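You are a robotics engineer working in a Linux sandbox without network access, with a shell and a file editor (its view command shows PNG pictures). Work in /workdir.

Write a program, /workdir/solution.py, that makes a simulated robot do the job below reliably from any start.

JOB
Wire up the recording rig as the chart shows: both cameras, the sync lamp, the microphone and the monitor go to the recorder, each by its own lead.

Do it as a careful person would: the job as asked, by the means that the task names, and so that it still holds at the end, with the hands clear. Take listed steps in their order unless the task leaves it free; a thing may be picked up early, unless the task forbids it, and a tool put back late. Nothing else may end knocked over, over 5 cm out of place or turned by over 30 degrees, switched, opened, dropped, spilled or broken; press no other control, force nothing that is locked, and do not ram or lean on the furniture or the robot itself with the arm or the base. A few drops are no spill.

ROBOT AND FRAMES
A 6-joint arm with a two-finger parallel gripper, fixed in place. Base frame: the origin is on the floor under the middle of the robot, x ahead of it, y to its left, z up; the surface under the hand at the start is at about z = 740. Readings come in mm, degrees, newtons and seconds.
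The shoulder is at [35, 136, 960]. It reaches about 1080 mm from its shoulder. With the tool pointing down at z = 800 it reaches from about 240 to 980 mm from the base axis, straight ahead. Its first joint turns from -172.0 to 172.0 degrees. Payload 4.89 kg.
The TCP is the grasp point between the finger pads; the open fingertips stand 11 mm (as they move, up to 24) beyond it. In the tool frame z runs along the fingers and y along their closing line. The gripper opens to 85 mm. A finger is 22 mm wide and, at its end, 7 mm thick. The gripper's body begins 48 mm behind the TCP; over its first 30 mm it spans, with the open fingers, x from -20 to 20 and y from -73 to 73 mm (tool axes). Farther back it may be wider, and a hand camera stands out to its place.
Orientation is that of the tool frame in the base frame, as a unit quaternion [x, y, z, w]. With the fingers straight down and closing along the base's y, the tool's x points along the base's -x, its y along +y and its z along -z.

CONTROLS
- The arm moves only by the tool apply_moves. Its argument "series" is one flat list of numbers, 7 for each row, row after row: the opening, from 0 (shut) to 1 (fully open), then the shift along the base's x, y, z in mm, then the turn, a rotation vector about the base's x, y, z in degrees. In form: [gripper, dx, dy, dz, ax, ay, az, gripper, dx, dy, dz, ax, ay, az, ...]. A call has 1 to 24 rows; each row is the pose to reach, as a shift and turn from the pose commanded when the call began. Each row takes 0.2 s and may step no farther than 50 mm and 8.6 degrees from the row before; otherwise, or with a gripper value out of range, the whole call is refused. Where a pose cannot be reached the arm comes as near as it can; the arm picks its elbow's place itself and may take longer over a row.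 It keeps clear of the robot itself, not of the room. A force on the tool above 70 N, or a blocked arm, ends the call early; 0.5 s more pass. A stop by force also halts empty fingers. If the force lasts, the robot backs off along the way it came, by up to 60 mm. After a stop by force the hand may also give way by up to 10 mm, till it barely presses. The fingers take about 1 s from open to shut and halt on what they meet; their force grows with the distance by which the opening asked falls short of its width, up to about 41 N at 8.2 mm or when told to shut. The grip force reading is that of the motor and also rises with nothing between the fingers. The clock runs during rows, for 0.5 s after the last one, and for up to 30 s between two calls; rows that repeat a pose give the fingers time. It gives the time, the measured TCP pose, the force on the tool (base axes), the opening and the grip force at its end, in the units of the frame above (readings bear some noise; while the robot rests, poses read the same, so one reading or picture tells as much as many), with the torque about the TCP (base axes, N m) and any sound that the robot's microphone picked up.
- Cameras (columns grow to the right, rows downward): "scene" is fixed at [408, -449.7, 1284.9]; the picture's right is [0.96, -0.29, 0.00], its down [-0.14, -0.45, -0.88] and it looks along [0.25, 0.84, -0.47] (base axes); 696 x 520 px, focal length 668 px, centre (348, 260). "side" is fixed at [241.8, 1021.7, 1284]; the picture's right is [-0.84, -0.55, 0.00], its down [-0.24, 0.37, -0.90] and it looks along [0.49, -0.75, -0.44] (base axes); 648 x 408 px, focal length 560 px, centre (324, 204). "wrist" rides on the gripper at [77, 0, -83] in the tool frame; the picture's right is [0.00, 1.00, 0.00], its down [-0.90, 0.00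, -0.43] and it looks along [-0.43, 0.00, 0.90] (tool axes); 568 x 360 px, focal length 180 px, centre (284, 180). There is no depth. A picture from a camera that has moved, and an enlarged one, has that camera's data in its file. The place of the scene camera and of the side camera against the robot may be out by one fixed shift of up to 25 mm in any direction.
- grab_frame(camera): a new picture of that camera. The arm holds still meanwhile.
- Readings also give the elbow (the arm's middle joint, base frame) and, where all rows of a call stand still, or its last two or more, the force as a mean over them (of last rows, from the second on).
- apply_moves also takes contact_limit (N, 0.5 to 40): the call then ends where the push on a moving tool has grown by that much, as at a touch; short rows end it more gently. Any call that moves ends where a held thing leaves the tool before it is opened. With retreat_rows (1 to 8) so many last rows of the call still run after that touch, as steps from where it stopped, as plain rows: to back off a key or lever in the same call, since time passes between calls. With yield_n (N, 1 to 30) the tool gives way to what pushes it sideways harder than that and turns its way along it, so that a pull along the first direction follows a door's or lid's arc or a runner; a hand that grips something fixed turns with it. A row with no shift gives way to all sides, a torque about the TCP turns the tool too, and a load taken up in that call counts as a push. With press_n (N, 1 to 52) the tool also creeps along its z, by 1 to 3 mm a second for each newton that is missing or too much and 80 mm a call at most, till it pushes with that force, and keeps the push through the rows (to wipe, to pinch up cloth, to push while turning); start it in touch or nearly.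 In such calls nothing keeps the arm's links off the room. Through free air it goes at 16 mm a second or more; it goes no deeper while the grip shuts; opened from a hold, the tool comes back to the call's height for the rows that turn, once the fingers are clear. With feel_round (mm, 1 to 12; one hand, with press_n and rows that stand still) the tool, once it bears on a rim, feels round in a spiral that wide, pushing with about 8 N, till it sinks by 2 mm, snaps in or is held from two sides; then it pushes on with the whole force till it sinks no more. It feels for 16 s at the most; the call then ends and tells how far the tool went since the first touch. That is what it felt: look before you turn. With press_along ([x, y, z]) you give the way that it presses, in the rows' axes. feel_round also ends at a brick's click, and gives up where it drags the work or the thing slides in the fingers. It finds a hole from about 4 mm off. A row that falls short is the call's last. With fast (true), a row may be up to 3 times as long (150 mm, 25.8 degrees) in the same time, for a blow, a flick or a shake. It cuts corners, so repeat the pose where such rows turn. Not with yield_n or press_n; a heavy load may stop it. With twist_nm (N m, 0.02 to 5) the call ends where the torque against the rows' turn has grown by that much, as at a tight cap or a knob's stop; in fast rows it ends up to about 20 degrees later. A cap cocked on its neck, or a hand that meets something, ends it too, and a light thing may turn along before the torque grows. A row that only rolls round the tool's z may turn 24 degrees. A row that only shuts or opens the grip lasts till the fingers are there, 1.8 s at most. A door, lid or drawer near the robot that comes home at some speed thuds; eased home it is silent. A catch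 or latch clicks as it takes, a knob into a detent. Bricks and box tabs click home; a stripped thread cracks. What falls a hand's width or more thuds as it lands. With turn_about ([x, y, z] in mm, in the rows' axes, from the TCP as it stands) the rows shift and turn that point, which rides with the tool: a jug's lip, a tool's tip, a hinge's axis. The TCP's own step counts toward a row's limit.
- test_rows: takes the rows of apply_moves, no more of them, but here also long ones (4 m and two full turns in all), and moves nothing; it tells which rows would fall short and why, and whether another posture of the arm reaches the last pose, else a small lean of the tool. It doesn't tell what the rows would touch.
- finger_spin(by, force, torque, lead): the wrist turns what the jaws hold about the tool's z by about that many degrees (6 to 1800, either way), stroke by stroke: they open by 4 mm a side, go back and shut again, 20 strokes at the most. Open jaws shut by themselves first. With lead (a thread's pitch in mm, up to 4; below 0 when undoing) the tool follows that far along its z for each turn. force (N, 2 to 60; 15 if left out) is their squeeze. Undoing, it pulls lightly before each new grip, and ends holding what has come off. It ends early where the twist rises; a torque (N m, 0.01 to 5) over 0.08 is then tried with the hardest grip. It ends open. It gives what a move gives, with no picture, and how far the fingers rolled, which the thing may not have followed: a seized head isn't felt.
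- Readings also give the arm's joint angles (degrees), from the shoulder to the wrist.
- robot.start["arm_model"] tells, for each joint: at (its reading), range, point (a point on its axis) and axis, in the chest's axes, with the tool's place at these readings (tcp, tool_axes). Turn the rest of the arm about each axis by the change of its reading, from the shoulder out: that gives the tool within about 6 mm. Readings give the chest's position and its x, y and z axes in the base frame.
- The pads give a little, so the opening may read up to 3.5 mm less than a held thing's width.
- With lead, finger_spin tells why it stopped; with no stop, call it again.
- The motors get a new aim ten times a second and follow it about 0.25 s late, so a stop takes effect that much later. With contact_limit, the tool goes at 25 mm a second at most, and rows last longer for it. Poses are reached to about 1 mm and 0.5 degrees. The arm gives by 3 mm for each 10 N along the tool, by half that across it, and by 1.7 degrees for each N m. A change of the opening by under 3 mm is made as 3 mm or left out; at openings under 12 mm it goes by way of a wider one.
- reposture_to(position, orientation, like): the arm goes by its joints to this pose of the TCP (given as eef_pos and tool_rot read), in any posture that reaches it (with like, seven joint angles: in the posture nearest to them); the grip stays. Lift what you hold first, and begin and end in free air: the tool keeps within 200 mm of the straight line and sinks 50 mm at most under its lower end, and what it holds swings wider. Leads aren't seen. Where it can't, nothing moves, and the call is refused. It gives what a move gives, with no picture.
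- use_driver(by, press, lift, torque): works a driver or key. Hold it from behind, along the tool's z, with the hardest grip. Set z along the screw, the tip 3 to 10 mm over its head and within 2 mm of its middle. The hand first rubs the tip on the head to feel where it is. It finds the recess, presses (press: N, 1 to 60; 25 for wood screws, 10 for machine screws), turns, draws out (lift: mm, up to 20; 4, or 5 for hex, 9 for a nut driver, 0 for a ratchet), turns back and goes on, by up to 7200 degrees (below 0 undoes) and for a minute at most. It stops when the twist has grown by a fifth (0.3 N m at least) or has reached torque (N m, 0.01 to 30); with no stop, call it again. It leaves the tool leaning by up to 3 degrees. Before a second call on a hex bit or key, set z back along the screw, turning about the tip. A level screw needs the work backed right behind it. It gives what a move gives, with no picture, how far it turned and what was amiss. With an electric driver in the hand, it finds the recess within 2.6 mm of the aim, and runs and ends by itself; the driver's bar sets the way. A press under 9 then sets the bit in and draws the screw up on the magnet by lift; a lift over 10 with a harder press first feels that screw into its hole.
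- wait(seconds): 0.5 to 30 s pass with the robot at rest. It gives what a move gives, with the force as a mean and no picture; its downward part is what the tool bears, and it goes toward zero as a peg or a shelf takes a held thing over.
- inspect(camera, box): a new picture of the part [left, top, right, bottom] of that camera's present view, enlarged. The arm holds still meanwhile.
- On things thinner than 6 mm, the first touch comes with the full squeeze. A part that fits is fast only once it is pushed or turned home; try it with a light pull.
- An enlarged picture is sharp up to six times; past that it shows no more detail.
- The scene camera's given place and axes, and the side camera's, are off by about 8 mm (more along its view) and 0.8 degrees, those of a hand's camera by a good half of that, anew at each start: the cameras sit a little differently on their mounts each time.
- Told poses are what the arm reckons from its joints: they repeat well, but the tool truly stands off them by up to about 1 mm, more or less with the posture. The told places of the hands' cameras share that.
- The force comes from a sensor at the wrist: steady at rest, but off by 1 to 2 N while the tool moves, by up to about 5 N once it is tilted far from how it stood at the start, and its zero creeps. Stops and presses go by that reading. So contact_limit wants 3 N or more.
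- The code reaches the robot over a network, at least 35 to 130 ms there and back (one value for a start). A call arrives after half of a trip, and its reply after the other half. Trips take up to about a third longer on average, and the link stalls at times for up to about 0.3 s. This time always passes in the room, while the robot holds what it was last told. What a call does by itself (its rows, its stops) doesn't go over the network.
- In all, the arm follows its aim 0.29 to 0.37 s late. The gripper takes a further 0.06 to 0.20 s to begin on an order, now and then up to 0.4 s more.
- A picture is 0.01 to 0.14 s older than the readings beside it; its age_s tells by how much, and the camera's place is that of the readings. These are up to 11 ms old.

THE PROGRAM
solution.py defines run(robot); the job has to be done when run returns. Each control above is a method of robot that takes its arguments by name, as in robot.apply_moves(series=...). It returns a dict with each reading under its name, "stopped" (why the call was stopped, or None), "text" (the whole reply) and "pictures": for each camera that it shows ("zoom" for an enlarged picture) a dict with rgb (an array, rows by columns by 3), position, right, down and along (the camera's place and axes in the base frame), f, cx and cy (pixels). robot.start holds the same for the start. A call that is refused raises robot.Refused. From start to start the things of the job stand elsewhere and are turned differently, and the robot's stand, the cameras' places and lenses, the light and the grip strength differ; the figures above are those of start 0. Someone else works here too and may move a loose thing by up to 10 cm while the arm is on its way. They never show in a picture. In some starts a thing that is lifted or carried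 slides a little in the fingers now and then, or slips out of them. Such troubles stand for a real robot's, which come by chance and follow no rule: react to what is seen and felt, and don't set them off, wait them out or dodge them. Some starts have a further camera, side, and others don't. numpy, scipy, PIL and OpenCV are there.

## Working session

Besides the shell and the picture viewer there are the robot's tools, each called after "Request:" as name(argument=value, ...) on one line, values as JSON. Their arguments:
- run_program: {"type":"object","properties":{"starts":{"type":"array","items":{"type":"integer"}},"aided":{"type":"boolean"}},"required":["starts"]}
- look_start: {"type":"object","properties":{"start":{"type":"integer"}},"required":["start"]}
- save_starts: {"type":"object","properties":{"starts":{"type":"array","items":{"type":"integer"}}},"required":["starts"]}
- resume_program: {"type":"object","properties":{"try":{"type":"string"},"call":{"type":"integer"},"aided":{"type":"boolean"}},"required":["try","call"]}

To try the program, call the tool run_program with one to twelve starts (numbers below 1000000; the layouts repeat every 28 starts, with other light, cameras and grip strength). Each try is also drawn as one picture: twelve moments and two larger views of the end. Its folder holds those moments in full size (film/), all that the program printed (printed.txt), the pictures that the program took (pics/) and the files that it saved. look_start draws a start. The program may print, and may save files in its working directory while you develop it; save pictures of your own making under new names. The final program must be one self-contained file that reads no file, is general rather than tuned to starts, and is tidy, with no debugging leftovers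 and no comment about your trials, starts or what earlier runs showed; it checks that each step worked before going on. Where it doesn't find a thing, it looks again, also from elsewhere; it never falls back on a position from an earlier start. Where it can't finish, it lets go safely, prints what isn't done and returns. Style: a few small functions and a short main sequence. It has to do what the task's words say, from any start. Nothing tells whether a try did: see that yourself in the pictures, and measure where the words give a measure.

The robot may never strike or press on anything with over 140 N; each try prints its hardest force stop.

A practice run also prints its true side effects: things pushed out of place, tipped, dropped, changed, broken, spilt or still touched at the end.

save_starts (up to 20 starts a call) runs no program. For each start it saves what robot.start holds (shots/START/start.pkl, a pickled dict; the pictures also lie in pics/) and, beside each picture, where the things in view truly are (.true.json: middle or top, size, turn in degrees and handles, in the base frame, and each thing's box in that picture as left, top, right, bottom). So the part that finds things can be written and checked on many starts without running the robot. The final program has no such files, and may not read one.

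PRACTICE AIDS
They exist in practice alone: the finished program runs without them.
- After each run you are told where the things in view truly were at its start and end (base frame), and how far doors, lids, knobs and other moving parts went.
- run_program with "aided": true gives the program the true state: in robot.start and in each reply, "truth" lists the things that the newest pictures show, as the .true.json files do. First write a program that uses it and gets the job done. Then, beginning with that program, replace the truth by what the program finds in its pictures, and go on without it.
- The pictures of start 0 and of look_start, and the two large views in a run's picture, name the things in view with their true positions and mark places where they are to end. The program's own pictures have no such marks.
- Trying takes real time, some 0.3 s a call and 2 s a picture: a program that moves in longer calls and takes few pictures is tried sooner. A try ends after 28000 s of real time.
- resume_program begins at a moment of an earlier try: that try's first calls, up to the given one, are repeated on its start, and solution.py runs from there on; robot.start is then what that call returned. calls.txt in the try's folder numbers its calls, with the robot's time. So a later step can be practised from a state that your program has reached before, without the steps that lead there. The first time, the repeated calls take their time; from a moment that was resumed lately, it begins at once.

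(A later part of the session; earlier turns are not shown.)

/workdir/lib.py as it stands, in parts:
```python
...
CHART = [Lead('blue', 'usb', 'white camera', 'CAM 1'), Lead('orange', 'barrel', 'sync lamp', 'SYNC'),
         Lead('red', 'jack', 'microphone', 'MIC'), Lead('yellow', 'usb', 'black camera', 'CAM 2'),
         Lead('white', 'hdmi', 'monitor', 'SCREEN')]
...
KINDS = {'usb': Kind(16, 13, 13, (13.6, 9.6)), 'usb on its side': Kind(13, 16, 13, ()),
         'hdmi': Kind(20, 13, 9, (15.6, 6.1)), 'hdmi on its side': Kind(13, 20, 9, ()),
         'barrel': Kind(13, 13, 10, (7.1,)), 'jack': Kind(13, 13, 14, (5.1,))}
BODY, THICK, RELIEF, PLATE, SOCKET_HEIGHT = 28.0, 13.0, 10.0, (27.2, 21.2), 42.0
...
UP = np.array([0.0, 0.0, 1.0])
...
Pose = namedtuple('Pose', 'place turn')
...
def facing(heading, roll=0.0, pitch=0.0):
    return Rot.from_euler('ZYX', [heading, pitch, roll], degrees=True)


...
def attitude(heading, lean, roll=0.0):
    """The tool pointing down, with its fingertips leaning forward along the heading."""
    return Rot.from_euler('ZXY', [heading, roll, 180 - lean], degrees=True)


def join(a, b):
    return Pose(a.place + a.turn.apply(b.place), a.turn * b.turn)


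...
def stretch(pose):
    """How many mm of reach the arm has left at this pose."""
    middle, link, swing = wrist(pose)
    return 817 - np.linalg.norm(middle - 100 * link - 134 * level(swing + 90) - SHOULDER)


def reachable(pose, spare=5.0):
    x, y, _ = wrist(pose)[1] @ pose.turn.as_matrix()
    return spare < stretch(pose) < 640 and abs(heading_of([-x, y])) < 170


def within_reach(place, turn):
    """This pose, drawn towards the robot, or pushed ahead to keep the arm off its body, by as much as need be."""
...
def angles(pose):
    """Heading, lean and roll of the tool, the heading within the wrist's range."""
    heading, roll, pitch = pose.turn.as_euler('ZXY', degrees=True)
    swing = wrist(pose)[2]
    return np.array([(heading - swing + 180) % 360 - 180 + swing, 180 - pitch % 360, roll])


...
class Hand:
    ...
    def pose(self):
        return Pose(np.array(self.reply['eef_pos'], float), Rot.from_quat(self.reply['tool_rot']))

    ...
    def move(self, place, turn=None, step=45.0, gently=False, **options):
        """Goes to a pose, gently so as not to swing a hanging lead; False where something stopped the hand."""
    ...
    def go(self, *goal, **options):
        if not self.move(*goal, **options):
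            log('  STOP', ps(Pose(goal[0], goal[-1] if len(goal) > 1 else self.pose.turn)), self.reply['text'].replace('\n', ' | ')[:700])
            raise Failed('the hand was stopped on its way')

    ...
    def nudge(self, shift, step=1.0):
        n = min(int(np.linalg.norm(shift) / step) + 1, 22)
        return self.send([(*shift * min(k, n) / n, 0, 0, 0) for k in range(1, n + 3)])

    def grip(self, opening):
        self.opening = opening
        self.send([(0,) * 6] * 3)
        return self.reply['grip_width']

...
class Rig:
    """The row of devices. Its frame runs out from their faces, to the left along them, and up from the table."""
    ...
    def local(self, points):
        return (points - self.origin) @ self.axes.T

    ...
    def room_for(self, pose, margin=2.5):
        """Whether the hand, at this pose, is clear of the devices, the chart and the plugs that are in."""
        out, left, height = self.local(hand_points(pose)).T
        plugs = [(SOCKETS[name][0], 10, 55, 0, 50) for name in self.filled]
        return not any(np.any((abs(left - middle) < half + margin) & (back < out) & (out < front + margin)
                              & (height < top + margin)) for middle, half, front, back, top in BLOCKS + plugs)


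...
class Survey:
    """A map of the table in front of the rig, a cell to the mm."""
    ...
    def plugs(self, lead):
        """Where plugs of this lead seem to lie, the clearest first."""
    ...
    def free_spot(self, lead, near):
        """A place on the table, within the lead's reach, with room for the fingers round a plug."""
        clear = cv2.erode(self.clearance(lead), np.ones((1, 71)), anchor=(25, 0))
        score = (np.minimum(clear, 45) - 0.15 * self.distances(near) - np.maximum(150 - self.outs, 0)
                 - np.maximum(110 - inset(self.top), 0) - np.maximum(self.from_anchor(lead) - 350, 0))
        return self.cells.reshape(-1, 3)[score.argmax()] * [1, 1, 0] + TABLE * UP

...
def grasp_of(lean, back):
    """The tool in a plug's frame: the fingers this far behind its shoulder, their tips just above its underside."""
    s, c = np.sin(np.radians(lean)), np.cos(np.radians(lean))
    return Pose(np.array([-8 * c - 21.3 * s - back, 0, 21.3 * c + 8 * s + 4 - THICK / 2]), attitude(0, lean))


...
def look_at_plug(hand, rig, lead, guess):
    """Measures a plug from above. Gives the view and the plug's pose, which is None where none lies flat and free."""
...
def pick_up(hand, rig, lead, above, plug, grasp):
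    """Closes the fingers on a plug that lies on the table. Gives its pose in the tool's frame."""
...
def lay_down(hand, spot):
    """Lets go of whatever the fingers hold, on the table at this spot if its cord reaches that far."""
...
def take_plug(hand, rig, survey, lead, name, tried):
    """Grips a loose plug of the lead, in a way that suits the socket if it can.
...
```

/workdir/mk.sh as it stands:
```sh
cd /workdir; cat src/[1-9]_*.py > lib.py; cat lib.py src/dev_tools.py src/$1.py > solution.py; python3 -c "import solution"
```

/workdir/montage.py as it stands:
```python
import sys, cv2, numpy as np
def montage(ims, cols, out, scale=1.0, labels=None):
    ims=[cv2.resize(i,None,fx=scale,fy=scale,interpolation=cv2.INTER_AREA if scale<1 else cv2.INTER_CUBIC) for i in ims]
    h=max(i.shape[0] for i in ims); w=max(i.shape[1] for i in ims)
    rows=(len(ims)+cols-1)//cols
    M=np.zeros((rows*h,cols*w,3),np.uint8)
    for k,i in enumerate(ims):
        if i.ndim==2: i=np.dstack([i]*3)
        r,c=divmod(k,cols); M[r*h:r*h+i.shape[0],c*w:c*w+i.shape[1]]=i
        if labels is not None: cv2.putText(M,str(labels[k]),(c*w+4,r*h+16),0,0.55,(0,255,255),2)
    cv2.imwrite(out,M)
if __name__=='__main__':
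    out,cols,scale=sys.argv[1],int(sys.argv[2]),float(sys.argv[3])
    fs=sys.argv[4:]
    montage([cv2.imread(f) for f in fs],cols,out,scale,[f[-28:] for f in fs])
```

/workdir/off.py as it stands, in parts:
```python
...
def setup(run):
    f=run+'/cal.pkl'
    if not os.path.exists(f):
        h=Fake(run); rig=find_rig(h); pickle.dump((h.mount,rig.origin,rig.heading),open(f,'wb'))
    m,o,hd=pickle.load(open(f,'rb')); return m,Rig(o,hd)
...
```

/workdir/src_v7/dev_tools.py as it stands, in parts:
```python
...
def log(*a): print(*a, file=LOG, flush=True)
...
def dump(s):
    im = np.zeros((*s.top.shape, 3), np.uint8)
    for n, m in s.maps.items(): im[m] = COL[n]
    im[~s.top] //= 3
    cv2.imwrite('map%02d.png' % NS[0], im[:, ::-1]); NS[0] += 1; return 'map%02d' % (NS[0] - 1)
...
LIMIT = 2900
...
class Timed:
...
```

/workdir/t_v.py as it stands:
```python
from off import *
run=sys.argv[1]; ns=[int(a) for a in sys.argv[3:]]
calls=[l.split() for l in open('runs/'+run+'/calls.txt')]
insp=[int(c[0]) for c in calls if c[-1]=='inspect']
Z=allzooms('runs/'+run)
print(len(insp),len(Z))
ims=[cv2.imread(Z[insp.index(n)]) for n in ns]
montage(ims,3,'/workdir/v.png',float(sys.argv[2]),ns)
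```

```bash
cd /workdir; cp final_028.py solution.py; python3 lg.py 029_start186 | grep -v "^ seen" | cut -c1-230; ls runs/029_start186/map*; grep -h -E "EVENT|TIME" runs/029_*/log.txt | cut -c1-200
```

```text
rig [699.7 419 740] 0.1 slack -3
 free [orange, red, white] {b/r: 7, o/y: 48, o/w: 40, r/b: 44, y/o: 23, y/w: 32, w/o: 54, w/y: 79}
red PARK ['microphone', 'MIC'] t 53.8 map00
 look 0.84 [102.8 16.2 6.5] [104 0 0] | refit 0.71 [102.9 16.2 6.7] [104 -1 -3]
 short 0.5 | grip 12.8
 lanes -500 -510 True [265 -500 0] [-260 -510 0] | draped at [265 -500 0] 0
 free [blue, white] {o/y: 51, o/w: 24, y/o: 29, y/w: 38, w/o: 43, w/y: 52}
blue PARK ['white camera', 'CAM 1'] t 155.7 map01
 look 0.85 [113.6 -29.4 6.5] [94 0 0] | refit 0.66 [113.9 -29.7 6.7] [93 4 -1]
 spread 5.2
 short 0.1 | grip 16.0
 lanes -455 -543 True [265 -455 0] [-260 -543 0] | draped at [265 -455 0] 0
 free [white] {o/y: 39, o/w: 20, y/o: 28, y/w: 26, w/o: 48, w/y: 55}
white ['monitor', 'SCREEN'] t 262.4 map02
 look 0.83 [180.3 127.9 6.5] [-79 0 0] | refit 0.77 [180.9 128 7.1] [-79 1 1]
 short 2.6 | grip 19.8 | draped at [190 -359 0] 0 | held 0.6 [0.4 -1.5 0.1] [0 1 0] | push..3.4:15(2) 0.1:9(1)S
 free [white] {o/y: 104, o/w: 62, y/o: 92, y/w: 2, w/o: 23, w/y: 62}
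white PARK ['monitor'] t 389.1 map03
 look 0.83 [132.7 -236.3 6.5] [-1 0 0] | refit 0.78 [132.8 -236.8 7] [-1 -1 0]
 short 3.0 | grip 20.5 | held 0.6 [0.2 -1.4 2.1] [0.2 -3.9 0.5] | push..4.0:14(2) 0.6:9(1)S
 free [orange] {o/y: 160, y/o: 65}
orange ['sync lamp', 'SYNC'] t 455.5 map04
 look 0.82 [205 -43.2 6.5] [119 0 0] | refit 0.7 [205 -43.2 7] [119 -1 0]
 short 0.7 | grip 12.8 | draped at [170 11 0] 0 | held 0.49 [0.3 -1.2 0.4] [0.2 0.7 0] | push..4.0:14(1) 0.5:9(0)S
 free [orange] {o/y: 172, y/o: 73}
orange PARK ['SYNC'] t 578.8 map05
 look 0.77 [160.5 -189.6 6.5] [-84 0 0] | refit 0.57 [161.4 -189 7.1] [-84 0 0]
 short 0.1 | grip 12.8
 STOP [566.5 487.7 861.9] [-179.9 30 -180] t: 608.0 | eef_po  eef_pos: [558.9, 438.4, 850.2]   force: [1.3, -3.2, 0.6]   stopped in row 11: the force on the tool changed by as much as was asked; the commanded pose now lies on the 
 FAILED the hand was stopped on its way G [140.7 19.7 110.2]
 EVENT 614.7 [495.9, 555.3, 810.5] heard: pop | ok0.5
 free [orange] {o/y: 406, y/o: 259}
orange PARK ['SYNC'] t 641.4 map06
 look 0.62 [196.4 93.6 6.5] [-52 0 0] | refit 0.33 [197.7 93.3 6.6] [-51 14 0]
 FAILED the plug does not lie where and as it seemed to None [211.5 111.8 61.7] | ok0.4
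 free [orange] {o/y: 383, y/o: 262}
orange PARK ['SYNC'] t 677.9 map07
 EVENT 695.9 [645.8, 708.3, 803.0] heard: pop
 unplugged sync lamp 12.8 True | held 0.52 [0 0.8 0.1] [1.7 0.6 0]
 lanes -540 -478 True [265 -540 0] [-260 -478 0] | draped at [265 -540 0] 0
 free [yellow] {}
yellow ['black camera', 'CAM 2'] t 780.6 map08
 look 0.37 [141.4 -433.8 6.5] [-164 0 0]
 look 0.47 [178.7 -129 6.5] [89 0 0]
 look 0.27 [60.5 -270.2 6.5] [87 0 0]
 look 0.39 [141.3 -433.6 6.5] [-164 0 0]
 look 0.45 [179 -128.9 6.5] [89 0 0]
 look 0.25 [60.3 -269.7 6.5] [86 0 0]
 cord at [174.9 -200.2 5] 103 68
 lanes -540 -478 False [150 -233 0] [150 223 0] | draped at [150 -233 0] 0
yellow ['black camera', 'CAM 2'] t 891.6 map09
 look 0.46 [105.6 266.6 6.5] [38 0 0]
 look 0.38 [48.9 -133.6 6.5] [-9 0 0]
 look 0.2 [154.2 56.7 6.5] [121 0 0]
 look 0.47 [105.3 266.4 6.5] [38 0 0]
 look 0.46 [49 -133.4 6.5] [-9 0 0]
 look 0.23 [154.2 56.8 6.5] [121 0 0]
 cord at [151.9 221.7 5] 75 66
 lanes -540 -478 True [153 -282 0] [153 176 0] | draped at [153 -282 0] 0
yellow ['black camera', 'CAM 2'] t 1004.2 map10
 look 0.48 [127.9 224.2 6.5] [47 0 0]
 look 0.44 [132.8 -223.1 6.5] [-13 0 0] COVERED
 look 0.26 [178.3 7.7 6.5] [110 0 0]
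 look 0.46 [127.8 224.5 6.5] [47 0 0]
 look 0.44 [132.9 -223.2 6.5] [-13 0 0] COVERED
 look 0.2 [178.6 7.5 6.5] [110 0 0]
 cord at [166.9 174.2 5] 73 65
 lanes -540 -478 True [150 -322 0] [150 138 0] | draped at [150 -322 0] 0
yellow ['black camera', 'CAM 2'] t 1115.9 map11
 look 0.44 [152.2 -265.1 6.5] [-156 0 0]
 look 0.33 [159.7 167.9 6.5] [139 0 0]
 look 0.22 [90.4 -61.4 6.5] [72 0 0] COVERED
 look 0.38 [152.2 -265.1 6.5] [-156 0 0]
 look 0.36 [159.7 167.9 6.5] [140 0 0]
 look 0.25 [90.7 -61.6 6.5] [72 0 0] COVERED
 cord at [92.1 -234.7 5] -140 66
 lanes -540 -478 True [203 -334 0] [203 95 0] | draped at [203 -334 0] 0
yellow ['black camera', 'CAM 2'] t 1229.1 map12
 look 0.8 [183.9 157.3 6.5] [57 0 0] | refit 0.64 [183.9 156.9 6.9] [56 4 1]
 short 0.0 | grip 16.0 | draped at [183 -379 0] 0 | held 0.52 [0.1 -1.3 0.1] [0 4.2 0] | push..4.3:14(2) 0.5:8(1)S
 free [yellow] {}
yellow ['black camera'] t 1359.8 map13
 look 0.44 [166.5 -241.4 6.5] [70 0 0]
 look 0.29 [41.2 -117 6.5] [19 0 0]
 look 0.82 [167.2 -241.3 8] [71 0 0]
 tools [(488, -34, np.True_, True), (582, -38, np.True_, True), (650, -37, np.False_, True), (360, -26, np.True_, True), (401, 23, np.True_, True), (324, 20, np.True_, True), (253, 14, np.True_, False), (508, 23, np.True_, True)]
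 turn over [196 -318 9] [0.1 4 56] | refit 0.7 [167.1 -241.5 7.8] [71 -1 1]
 short 0.3 | grip 12.8
 lowered [0.3 0.4 2.4]
 free [yellow] {}
yellow ['black camera'] t 1419.1 map14
 look 0.81 [220.5 -299 6.5] [70 0 0] | refit 0.31 [218.7 -298.9 10.3] [67 -10 0]
 FAILED the plug does not lie where and as it seemed to None [228.9 -320.8 61.3]
 free [yellow] {}
yellow ['black camera'] t 1464.2 map15
 look 0.28 [73.8 -138.4 6.5] [-136 0 0]
 look 0.81 [221.1 -299.1 8] [70 0 0]
 tools [(472, -28, np.True_, True), (562, -31, np.True_, True), (608, -27, np.True_, True), (340, -21, np.True_, True), (356, 25, np.True_, True), (280, 22, np.True_, True), (212, 16, np.True_, False), (468, 26, np.True_, True)]
 turn over [168 -285 9] [0.1 4 56] | refit 0.71 [221.4 -299.6 8.3] [70 0 3]
 short 0.4 | grip 13.1
 lowered [0.3 -1 2.7]
 free [yellow] {}
yellow ['black camera'] t 1519.5 map16
 look 0.76 [187.8 -265.4 6.5] [45 0 0] | refit 0.35 [186.2 -266.3 10.2] [42 -11 4]
 FAILED the plug does not lie where and as it seemed to None [205 -282.2 60.6]
 free [yellow] {}
yellow ['black camera'] t 1563.0 map17
 look 0.26 [72.2 -138.9 6.5] [-135 0 0]
 EVENT 1581.1 [645.9, 304.2, 802.1] heard: pop
 unplugged CAM 2 16.0 True | held 0.5 [0.3 -1.4 1.1] [0 0.4 0.1] | draped at [190 -365 0] 90
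TIME LIMIT
runs/029_start186/map00.png
runs/029_start186/map01.png
runs/029_start186/map02.png
runs/029_start186/map03.png
runs/029_start186/map04.png
runs/029_start186/map05.png
runs/029_start186/map06.png
runs/029_start186/map07.png
runs/029_start186/map08.png
runs/029_start186/map09.png
runs/029_start186/map10.png
runs/029_start186/map11.png
runs/029_start186/map12.png
runs/029_start186/map13.png
runs/029_start186/map14.png
runs/029_start186/map15.png
runs/029_start186/map16.png
runs/029_start186/map17.png
TIME real 2034 cpu 45 {'apply_moves': (509, 1854), 'inspect': (110, 131)}
  EVENT 959.4 [595.3, 660.5, 802.2] heard: pop
TIME real 2516 cpu 56 {'apply_moves': (617, 2313), 'inspect': (134, 144)}
TIME real 2096 cpu 45 {'apply_moves': (514, 1915), 'inspect': (110, 133)}
TIME real 2184 cpu 49 {'apply_moves': (554, 1984), 'inspect': (124, 150)}
TIME real 2436 cpu 52 {'apply_moves': (588, 2236), 'inspect': (125, 145)}
TIME real 2118 cpu 45 {'apply_moves': (503, 1939), 'inspect': (110, 129)}
TIME real 2186 cpu 45 {'apply_moves': (524, 1997), 'inspect': (110, 137)}
TIME real 2104 cpu 45 {'apply_moves': (509, 1925), 'inspect': (110, 134)}
  EVENT 459.2 [645.4, 349.3, 802.5] heard: pop
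TIME real 2694 cpu 62 {'apply_moves': (669, 2465), 'inspect': (147, 164)}
TIME real 2114 cpu 45 {'apply_moves': (501, 1927), 'inspect': (110, 138)}
  EVENT 614.7 [495.9, 555.3, 810.5] heard: pop
  EVENT 695.9 [645.8, 708.3, 803.0] heard: pop
  EVENT 1581.1 [645.9, 304.2, 802.1] heard: pop
TIME LIMIT
TIME real 2365 cpu 48 {'apply_moves': (549, 2174), 'inspect': (116, 137)}
```

```bash
cd /workdir; python3 montage.py v2.png 3 0.45 runs/029_start186/map*.png; python3 lg.py 029_start158 | grep -v "^ seen" | cut -c1-200 | head -50;  python3 montage.py v1.png 3 0.45 runs/029_start158/map0[0-8].png runs/029_start214/map0[0-5].png
```

```text
rig [699.3 418.5 740] 0.1 slack -5
 free [orange, red, white] {b/r: 8, o/y: 47, o/w: 45, r/b: 42, y/o: 30, y/w: 37, w/o: 63, w/y: 28}
red PARK ['microphone', 'MIC'] t 55.0 map00
 look 0.82 [103.3 15.2 6.5] [104 0 0] | refit 0.74 [103.1 15.6 6.2] [104 -1 0]
 short 0.6 | grip 12.8
 lanes -500 -510 True [265 -500 0] [-260 -510 0] | draped at [265 -500 0] 0
 free [blue, orange, white] {b/w: 1, o/y: 54, o/w: 55, y/o: 24, y/w: 42, w/b: 1, w/o: 61, w/y: 32}
blue PARK ['white camera', 'CAM 1'] t 156.7 map01
 look 0.84 [72.2 -57.3 6.5] [38 0 0] | refit 0.68 [72.1 -57.3 6] [38 0 0]
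 short 0.0 | grip 16.0
 lanes -455 -543 True [265 -455 0] [-260 -543 0] | draped at [265 -455 0] 0
 free [orange, white] {o/y: 47, o/w: 61, y/o: 26, y/w: 34, w/o: 45, w/y: 25}
white ['monitor', 'SCREEN'] t 255.6 map02
 look 0.84 [180.9 126.8 6.5] [-79 0 0] | refit 0.77 [181.3 127 6.6] [-79 1 1]
 short 3.0 | grip 19.9 | draped at [190 -359 0] 0 | held 0.57 [-1.1 -1.6 0] [0.4 -2.7 0] | push..3.1:12(1) 0.0:8(0)S
 free [white] {o/y: 90, y/o: 57, y/w: 12, w/o: 2, w/y: 45}
white PARK ['monitor'] t 377.5 map03
 look 0.69 [227.1 -230.6 6.5] [141 0 0] | refit 0.52 [227.1 -228.3 6.7] [138 2 -5]
 short 0.2 | grip 21.2
 STOP [477.4 176 810] [-42.6 20.5 179.9] t: 400.8 | eef_pos:  eef_pos: [486.3, 176.8, 771.9]   force: [-2.3, 0.7, 6.6] 
 FAILED the hand was stopped on its way G [212.4 -242.2 31.9]
 free [white] {o/y: 87, y/o: 58, y/w: 3, w/o: 1, w/y: 49}
white PARK ['monitor'] t 434.6 map04
 look 0.55 [230 -223.6 6.5] [134 0 0]
 look 0.45 [209.2 -242.7 10] [-36 0 0]
 look 0.4 [83.9 -91 10] [-145 0 0]
 EVENT 459.2 [645.4, 349.3, 802.5] heard: pop
 unplugged SCREEN 20.4 True | held 0.57 [0.5 -1.7 0.9] [0.1 0.4 0.1]
 lanes -540 -478 True [265 -540 0] [-260 -478 0] | draped at [265 -540 0] 0
 free [orange] {o/y: 61, y/o: 39}
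orange ['sync lamp', 'SYNC'] t 538.4 map05
 look 0.83 [240.6 -26 6.5] [112 0 0] | refit 0.72 [240.4 -25.8 6.7] [112 -1 0]
 short 0.7 | grip 12.8 | draped at [193 4 0] 0 | held 0.58 [0.5 -1.2 0] [0.9 0.4 0] | push..4.7:14(2) 0.9:9(0)S
 free [orange] {}
orange ['SYNC'] t 664.8 map06
 look 0.81 [233.1 -100.7 6.5] [-90 0 0] | refit 0.71 [233.5 -100.2 6.6] [-90 -1 -1]
 short 0.1 | grip 12.8 | held 0.59 [0.1 -1.1 0.3] [0.4 -1.8 0] | push..2.6:14(1) -1.1:9(0)S
 free [yellow] {}
yellow ['black camera', 'CAM 2'] t 744.7 map07
 look 0.46 [54.8 -201.9 6.5] [-9 0 0]
 look 0.42 [100.7 0.9 6.5] [51 0 0]
 look 0.35 [274.4 -141.3 6.5] [18 0 0]
 look 0.42 [54.8 -202 6.5] [-9 0 0]
 look 0.45 [100.4 1 6.5] [51 0 0]
 look 0.35 [274.4 -141.3 6.5] [18 0 0]
 cord at [146.6 -50.2 5] -139 70
 lanes -445 -510 False [150 -250 0] [150 187 0] | draped at [150 -250 0] 0
yellow ['black camera', 'CAM 2'] t 852.2 map08
 look 0.82 [139.8 -215.8 6.5] [-76 0 0] | refit 0.66 [140 -215.5 6.3] [-76 0 0]
 short 0.0 | grip 16.0 | draped at [189 -389 0] 0 | held 0.58 [-1.4 -1.4 0.5] [0.1 -6.8 0.1] | push..3.4:14(2) 0.3:9(1)S
```

View /workdir/v2.png

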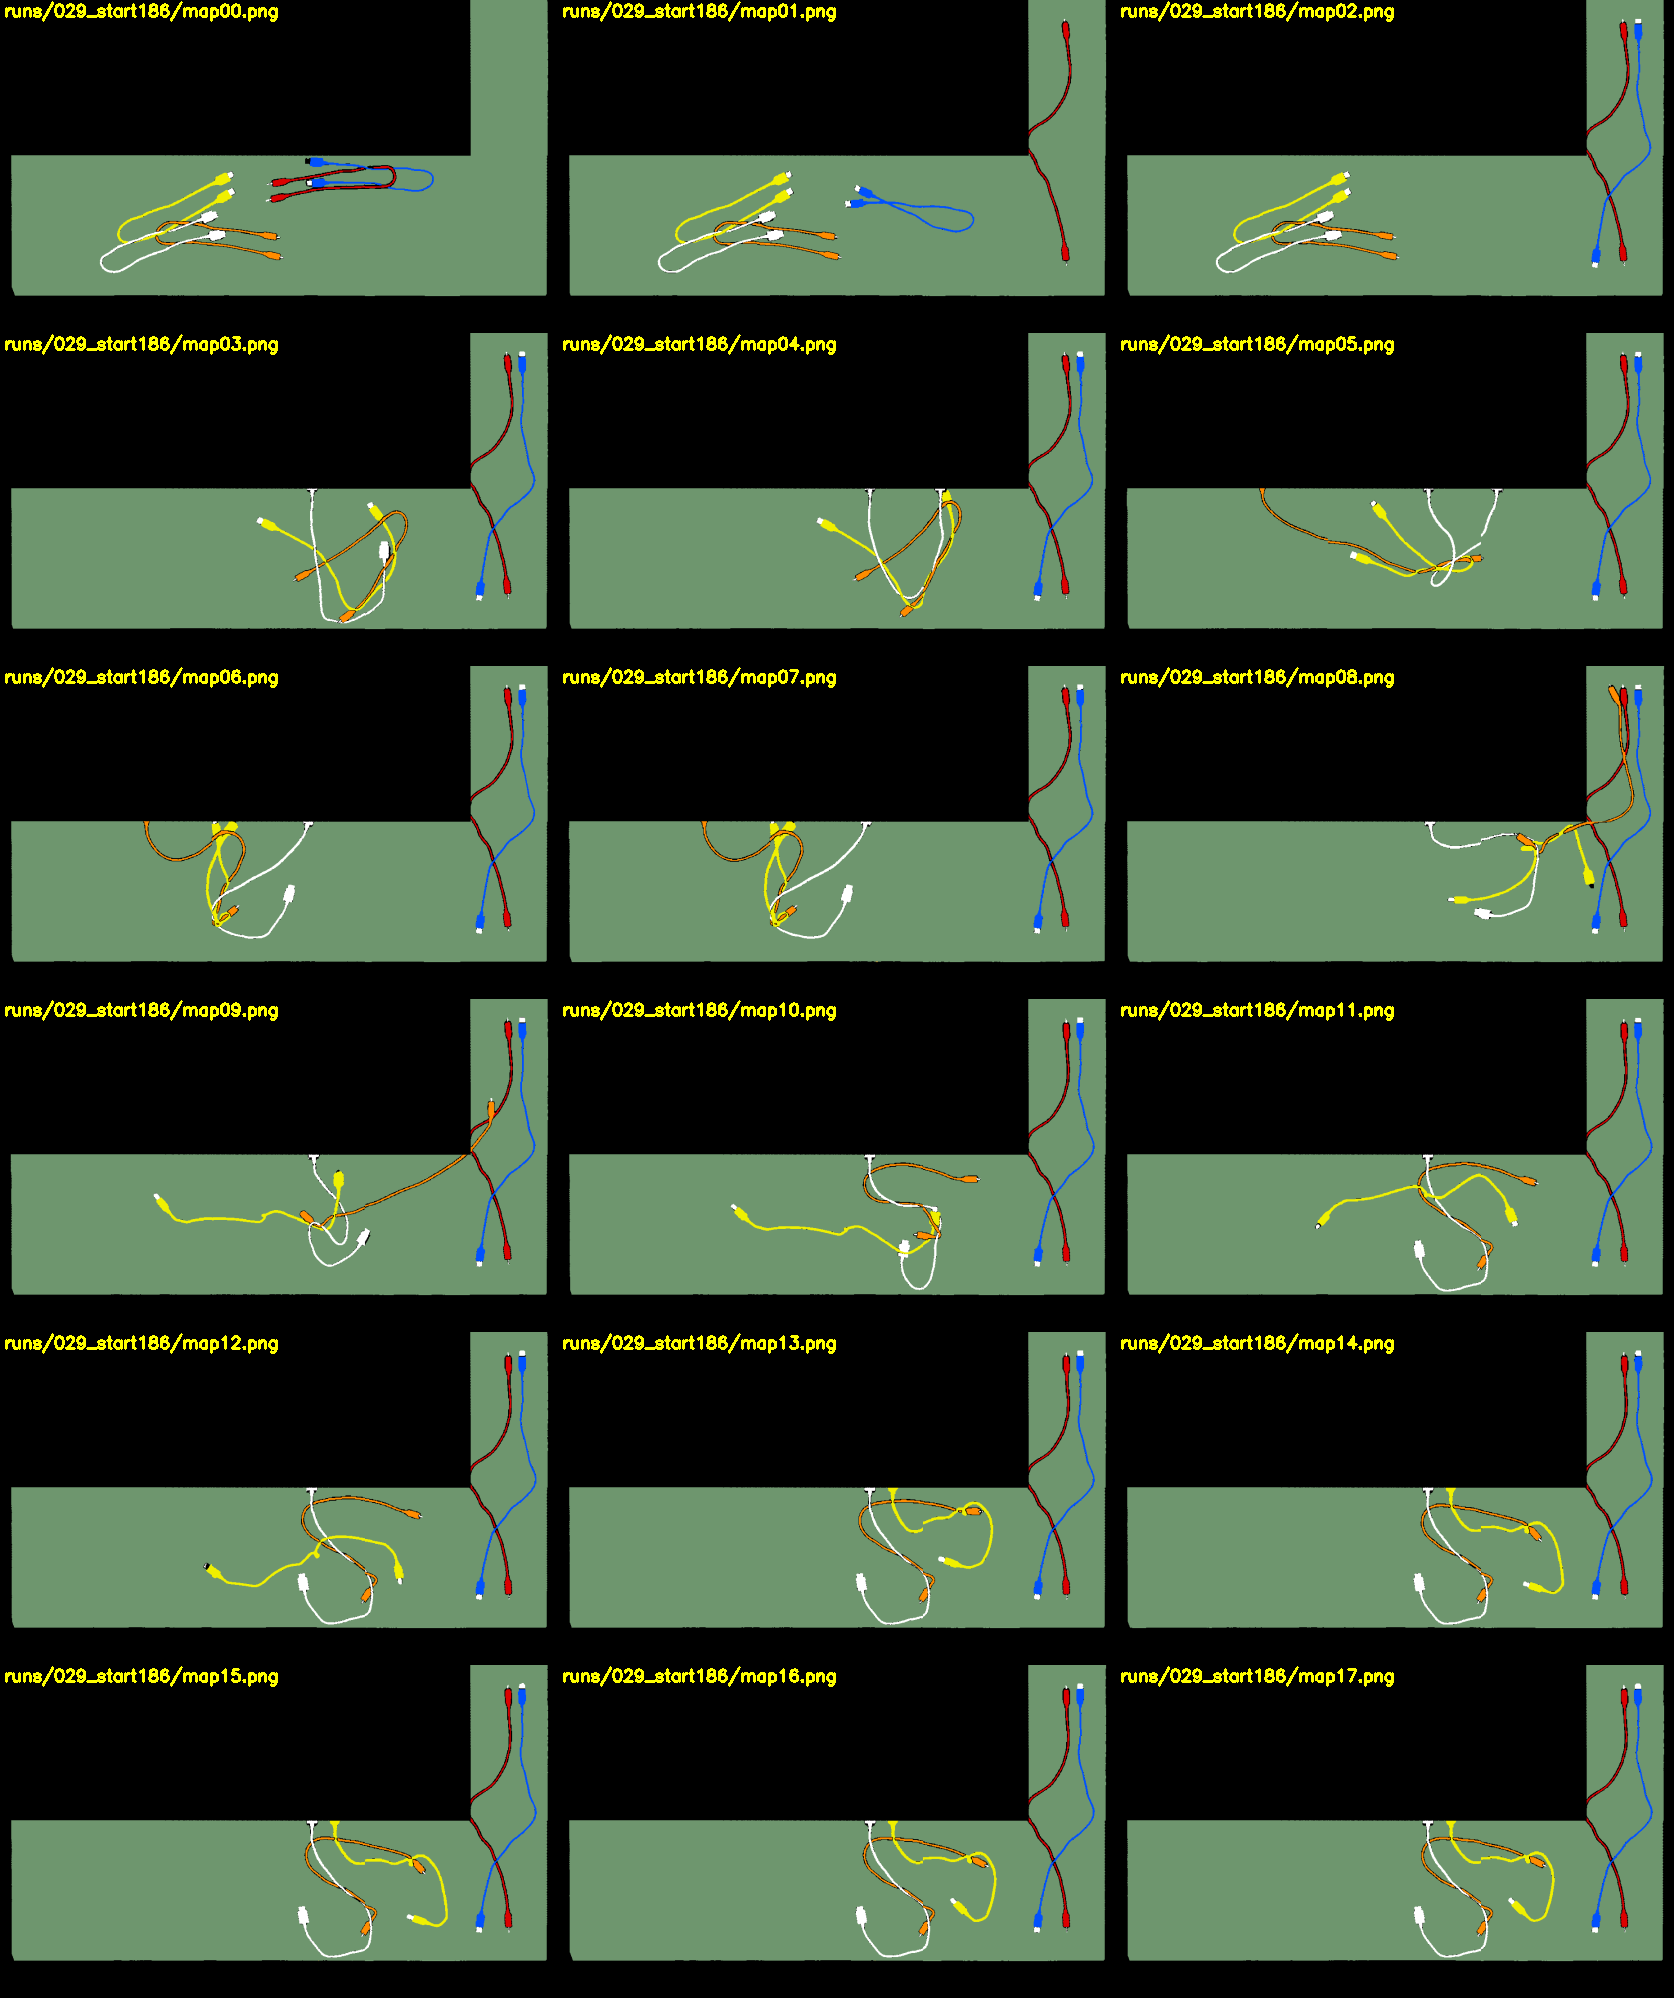

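```bash
cd /workdir; ls -t src; cat src/exp9.py; cat src/none.py; awk '$2>1340 && $2<1425' runs/029_start186/calls.txt; awk '$2>1325 && $2<1352' runs/027_start8/calls.txt; cat off.py | head -40
```

```text
5_do.py
1_head.py
4_see.py
3_rig.py
2_hand.py
dev_tools.py
exp10.py
exp9.py
exp8.py
exp7.py
exp6.py
none.py
exp5.py
exp4.py
exp3.py
exp2.py
exp1.py
CFG = ([3.3171955722772744, -1.1555037961516053, -1.3936711280803025, -0.0024983750763820905, 0.47851585018772413, -0.8115333612022693], [649.0551772704518, 269.2840955663482, 740.0], 0.08574476169633344)
fresh_run = run
def run(robot):
    if 'wrist' in robot.start.get('pictures', {}): return fresh_run(robot)
    global LIMIT; LIMIT = 1500
    m, o, h = CFG
    robot = Timed(robot); robot.start = {**robot.wait(seconds=0.5), 'pictures': robot.grab_frame(camera='wrist')['pictures']}
    hand, rig, L = Hand(robot), Rig(np.array(o), h), {l.colour: l for l in CHART}
    hand.mount, rig.filled = np.array(m), {'CAM 2', 'SYNC', 'sync lamp'}
    for n in ('black camera', 'monitor', 'microphone', 'white camera'): rig.sockets[n] = measure_socket(hand, rig, n)
    try: wire(hand, rig, Record([L['red'], L['blue'], L['white']], [], Counter(), Counter()))
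    except Done: pass
main_run = run
def run(robot):
    try: main_run(robot)
    except Done: pass
563 1340.1 s apply_moves
564 1341.6 s apply_moves
565 1343.3 s apply_moves
566 1345.1 s apply_moves
567 1346.4 s apply_moves
568 1348.5 s apply_moves
569 1351.4 s apply_moves
570 1351.5 s inspect
571 1354.0 s apply_moves
572 1354.1 s inspect
573 1357.0 s apply_moves
574 1357.1 s inspect
575 1359.8 s apply_moves
576 1359.9 s inspect
577 1365.1 s apply_moves
578 1365.2 s inspect
579 1367.3 s apply_moves
580 1367.4 s inspect
581 1370.8 s apply_moves
582 1370.9 s inspect
583 1374.5 s apply_moves
584 1376.5 s apply_moves
585 1376.5 s inspect
586 1378.2 s apply_moves
587 1379.5 s apply_moves
588 1380.8 s apply_moves
589 1382.1 s apply_moves
590 1384.0 s apply_moves
591 1385.7 s apply_moves
592 1388.8 s apply_moves
593 1393.7 s apply_moves
594 1395.0 s apply_moves
595 1396.7 s apply_moves
596 1399.2 s apply_moves
597 1401.0 s apply_moves
598 1403.3 s apply_moves
599 1406.2 s apply_moves
600 1407.9 s apply_moves
601 1410.7 s apply_moves
602 1410.7 s inspect
603 1413.3 s apply_moves
604 1413.3 s inspect
605 1416.3 s apply_moves
606 1416.4 s inspect
607 1419.1 s apply_moves
608 1419.2 s inspect
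609 1424.8 s apply_moves
610 1424.8 s inspect
545 1325.3 s apply_moves
546 1326.7 s apply_moves
547 1328.6 s apply_moves
548 1330.2 s apply_moves
549 1331.5 s apply_moves
550 1333.2 s apply_moves
551 1336.1 s apply_moves
552 1336.1 s inspect
553 1338.5 s apply_moves
554 1338.6 s inspect
555 1341.6 s apply_moves
556 1341.7 s inspect
557 1344.4 s apply_moves
558 1344.4 s inspect
559 1350.5 s apply_moves
560 1350.5 s inspect
import glob,sys,json,os,pickle,builtins
builtins.log=lambda *a:None
from lib import *
from montage import montage
import geo
np.set_printoptions(suppress=True, linewidth=200, precision=1)
def ps(p): return '%s %s' % (p.place.round(1), p.turn.as_euler('ZYX', degrees=True).round(1))
builtins.ps=ps
L={l.colour:l for l in CHART}
def allzooms(run):
    return sorted(glob.glob(run+'/pics/*zoom.png'),key=lambda f:int(f.split('/')[-1].split('_')[0]))
def zooms(run,z): return [f for f in allzooms(run) if abs(json.load(open(f[:-3]+'json'))['f']/180-z)<0.1]
class Fake:
    def __init__(s,run): s.Z=allzooms(run); s.mount=np.zeros(6)
    def go(s,*a,**k): return True
    travel=move=go
    def look(s,*a): return View(geo.load(s.Z.pop(0)),s.mount)
def setup(run):
    f=run+'/cal.pkl'
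    if not os.path.exists(f):
        h=Fake(run); rig=find_rig(h); pickle.dump((h.mount,rig.origin,rig.heading),open(f,'wb'))
    m,o,hd=pickle.load(open(f,'rb')); return m,Rig(o,hd)
def tool_of(v):
    R=Rot.from_matrix(np.column_stack([[0,1,0],[-0.903,0,-0.43],[-0.43,0,0.903]]))
    return join(v.told,inverse(Pose(CAMERA,R)))
def draw(v,lead,p,like=False):
    im=v.rgb[:,:,::-1].copy()
    if like: im=cv2.cvtColor(np.clip(likeness(v,lead.colour)*150,0,255).astype(np.uint8),cv2.COLOR_GRAY2BGR)
    for part in plug_parts(lead.kind):
        pts,n=outline(v,part,p)
        for q in v.pixel(p.place+p.turn.apply(pts)): cv2.circle(im,(int(q[0]),int(q[1])),1,(255,0,255),-1)
    return im
```

```bash
cd /workdir; python3 - <<'E'
from off import *
for r in ('029_start186','027_start8','027_start6','027_start5'):
    m,rig=setup('runs/'+r); print(repr(r),':',([round(float(x),3) for x in m],[round(float(x),2) for x in rig.origin],round(float(rig.heading),3)),',')
E
python3 t_v.py 029_start186 0.6 582 585 610 ; grep inspect runs/029_start186/calls.txt | awk '$2>1420 && $2<1540'
```

```text
'029_start186' : ([-1.894, -2.142, 9.71, 0.216, 0.086, -0.417], [699.67, 418.98, 740.0], 0.104) ,
'027_start8' : ([3.818, 3.117, -3.576, 0.303, -0.158, -0.062], [799.39, 271.15, 740.0], 0.093) ,
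'027_start6' : ([-6.125, -1.315, -4.969, 0.275, 0.154, 0.38], [699.49, 368.26, 740.0], 0.021) ,
'027_start5' : ([-3.395, 0.052, -1.245, -0.248, -0.167, 0.014], [698.49, 320.02, 740.0], -0.2) ,
164 164
610 1424.8 s inspect
613 1430.4 s inspect
618 1438.9 s inspect
620 1440.8 s inspect
624 1445.9 s inspect
628 1451.4 s inspect
631 1455.8 s inspect
633 1458.4 s inspect
635 1461.5 s inspect
637 1464.3 s inspect
639 1468.9 s inspect
641 1472.9 s inspect
644 1478.3 s inspect
661 1511.1 s inspect
663 1513.8 s inspect
665 1516.8 s inspect
667 1519.6 s inspect
669 1525.0 s inspect
672 1530.0 s inspect
677 1537.7 s inspect
679 1539.6 s inspect
```

```bash
cd /workdir; cat > src/exp11.py <<'E'
CFGS = {'029_start186' : ([-1.894, -2.142, 9.71, 0.216, 0.086, -0.417], [699.67, 418.98, 740.0], 0.104) ,
'027_start8' : ([3.818, 3.117, -3.576, 0.303, -0.158, -0.062], [799.39, 271.15, 740.0], 0.093) }
PLAN = [(1, 330), (-1, 330), (1, 50), (-1, 50)]
def turn2(hand, rig, survey, lead, side, lift):
    edgeways = lead._replace(kind=f'{lead.kind} on its side')
    grasp = join(Pose(5 * UP, facing(0)), grasp_of(4, 4))
    for guess in survey.plugs(edgeways)[:2] if edgeways.kind in KINDS else []:
        above, plug = look_at_plug(hand, rig, edgeways, guess)
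        if plug:
            break
    else:
        return False
    spot = survey.free_spot(lead, plug.place) + 9 * UP
    tools = [join(Pose(spot, facing(rig.heading + heading, roll)), grasp)
             for roll in (56 * side, -56 * side) for heading in (0, -20, -45, 30)]
    tool = next((tool for tool in tools if reachable(tool) and stretch(tool) < 570 and rig.room_for(tool, 15)), None)
    log('  turn over', rig.local(spot), angles(tool), lift)
    pick_up(hand, rig, edgeways, above, plug, grasp)
    hand.go(hand.pose.place + 50 * UP, contact_limit=6)
    if lift > 50:
        upright = attitude(angles(tool)[0], 4)
        hand.go(tool.place + 100 * UP, upright, contact_limit=6)
        hand.move(*within_reach(tool.place + lift * UP, upright), contact_limit=3)
        log('  lifted', rig.local(hand.pose.place))
        hand.robot.grab_frame(camera='scene')
        hand.go(tool.place + 100 * UP, upright)
    hand.go(tool.place + 50 * UP, tool.turn, contact_limit=9)
    hand.go(tool.place + 20 * UP)
    hand.move(tool.place, contact_limit=3)
    log('  lowered', hand.pose.place - tool.place)
    hand.robot.grab_frame(camera='wrist')
    hand.nudge(6 * UP)
    hand.grip(THICK + 12)
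    hand.robot.grab_frame(camera='wrist')
    hand.go(hand.pose.place - tool.turn.apply(UP) * [40, 40, 8], step=6)
    hand.go(hand.pose.place + 80 * UP, attitude(rig.heading, 10))
    return True
def run(robot):
    global LIMIT; LIMIT = 500
    x = robot.start['t']
    m, o, h = CFGS['029_start186' if abs(x - 1348.5) < 5 else '027_start8']
    robot = Timed(robot); robot.start = {**robot.wait(seconds=0.5), 'pictures': robot.grab_frame(camera='wrist')['pictures']}
    hand, rig, L = Hand(robot), Rig(np.array(o), h), {l.colour: l for l in CHART}
    hand.mount, rig.filled = np.array(m), {'CAM 2'}
    lead = L['yellow']
    try:
        for side, lift in PLAN:
            survey = Survey(hand, rig); log('try', side, lift, dump(survey))
            try:
                if not turn2(hand, rig, survey, lead, side, lift):
                    log('no side plug'); break
            except Failed as e:
                log('FAILED', e); lay_down(hand, hand.pose.place); break
        survey = Survey(hand, rig); log('end', dump(survey))
        log('took', take_plug(hand, rig, survey, lead, 'black camera', [])[1])
    except (Done, Failed) as e: log('END', e)
    print(open('log.txt').read()[-2500:])
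E
sh mk.sh exp11
```

```text
(no output)
```

Request:
resume_program(try="029_start186", call=568, aided=true)

```text
start 186: the program ran to its end; ended at 1608 s after 141 calls; force stops 0; side effects: none; picture: runs/030_start186/film.png
truly, at the start (base frame, mm): blue lead middle [648.0, 190.0, 743.0]; blue plug middle [632.0, 335.0, 746.0], turned 3.0 degrees; blue plug middle [678.0, 338.0, 746.0], turned -4.0 degrees; orange lead middle [514.0, 579.0, 743.0]; orange plug middle [472.0, 432.0, 746.0], turned 168.0 degrees; orange plug middle [516.0, 440.0, 746.0], turned 170.0 degrees; red lead middle [639.0, 277.0, 744.0]; red plug middle [599.0, 424.0, 746.0], turned 14.0 degrees; red plug middle [634.0, 421.0, 746.0], turned 10.0 degrees; white lead middle [490.0, 707.0, 745.0]; white plug middle [516.0, 561.0, 747.0], turned -169.0 degrees; white plug middle [555.0, 578.0, 747.0], turned -160.0 degrees; yellow lead middle [558.0, 671.0, 744.0]; yellow plug middle [603.0, 538.0, 746.0], turned -150.0 degrees; yellow plug middle [642.0, 541.0, 746.0], turned -155.0 degrees
truly, at the end (base frame, mm): blue lead middle [715.0, -103.0, 744.0]; blue plug middle [471.0, -27.0, 746.0], turned 81.0 degrees; blue plug middle [971.0, -120.0, 747.0], turned -89.0 degrees; orange lead middle [599.0, 267.0, 746.0]; orange plug middle [630.0, 108.0, 749.0], turned -21.0 degrees; orange plug middle [455.0, 225.0, 747.0], turned -123.0 degrees; red lead middle [721.0, -61.0, 743.0]; red plug middle [970.0, -90.0, 747.0], turned -88.0 degrees; red plug middle [471.0, -89.0, 747.0], turned 93.0 degrees; white lead middle [491.0, 285.0, 756.0]; white plug middle [682.0, 351.0, 782.0], turned -90.0 degrees; white plug middle [480.0, 366.0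, 747.0], turned -80.0 degrees; yellow lead middle [592.0, 151.0, 758.0]; yellow plug middle [687.0, 304.0, 782.0], turned -88.0 degrees; yellow plug middle [532.0, 110.0, 748.0], turned -120.0 degrees; wiring chart middle [937.0, 363.0, 903.0], turned -90.0 degrees
try 1 330 map00
  look 0.81 [ 167.1 -241.5    8. ] [71.  0.  0.] 
  turn over [ 199. -317.    9.] [ 0.1  4.  56. ] 330
  refit 0.7 [ 167.2 -241.6    8.2] [71. -0.  1.]
  short 0.4
  grip 12.8
  lifted [ 212.7 -337.4  352.9]
  lowered [ 0.2 -0.3  2.2]
try -1 330 map01
  look 0.81 [ 207.  -308.1    8. ] [25.  0.  0.] 
  turn over [ 150. -308.    9.] [  0.1   4.  -56. ] 330
  refit 0.73 [ 207.3 -308.3    8.3] [25. -0.  1.]
  short -0.5
  grip 13.1
  lifted [ 163.5 -288.3  352.3]
  lowered [-0.6 -0.3  2.4]
try 1 50 map02
  look 0.79 [ 152.7 -311.     8. ] [9. 0. 0.] 
  turn over [ 200. -311.    9.] [ 0.1  4.  56. ] 50
  refit 0.74 [ 153.2 -311.2    8.5] [ 9. -0.  1.]
  short -0.3
  grip 13.1
  lowered [-0.2 -0.1  2.7]
try -1 50 map03
  look 0.8 [ 209.2 -303.     8. ] [30.  0.  0.] 
  turn over [ 152. -303.    9.] [  0.1   4.  -56. ] 50
  refit 0.72 [ 209.5 -303.2    8.4] [30. -0.  1.]
  short 0.6
  grip 13.1
  lowered [ 0.8 -0.   2.4]
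end map04
  look 0.37 [ 181.9 -310.9    6.5] [-172.    0.    0.] 
  look 0.35 [  78.4 -304.6    6.5] [-92.   0.   0.] 
  look 0.29 [  68.5 -140.3    6.5] [-139.    0.    0.] 
took False
```

```bash
cd /workdir; cp final_028.py solution.py; ls runs/030_start186/pics/*{wrist,scene}.png; python3 montage.py v1.png 4 0.8 $(ls runs/030_start186/pics/*wrist.png | sort -t/ -k4 -n | tail -8); python3 - <<'E'
import cv2,glob
from montage import montage
ims=[cv2.imread(f)[380:,650:1200] for f in sorted(glob.glob('runs/030_start186/map*.png'))]
ims+=[cv2.imread(f)[:360,100:650] for f in sorted(glob.glob('runs/030_start186/pics/*scene.png'))[-2:]]
montage(ims,4,'v2.png',0.8)
E
```

```text
runs/030_start186/pics/629_wrist.png
runs/030_start186/pics/653_scene.png
runs/030_start186/pics/658_wrist.png
runs/030_start186/pics/661_wrist.png
runs/030_start186/pics/687_scene.png
runs/030_start186/pics/692_wrist.png
runs/030_start186/pics/695_wrist.png
runs/030_start186/pics/719_wrist.png
runs/030_start186/pics/722_wrist.png
runs/030_start186/pics/750_wrist.png
runs/030_start186/pics/753_wrist.png
```

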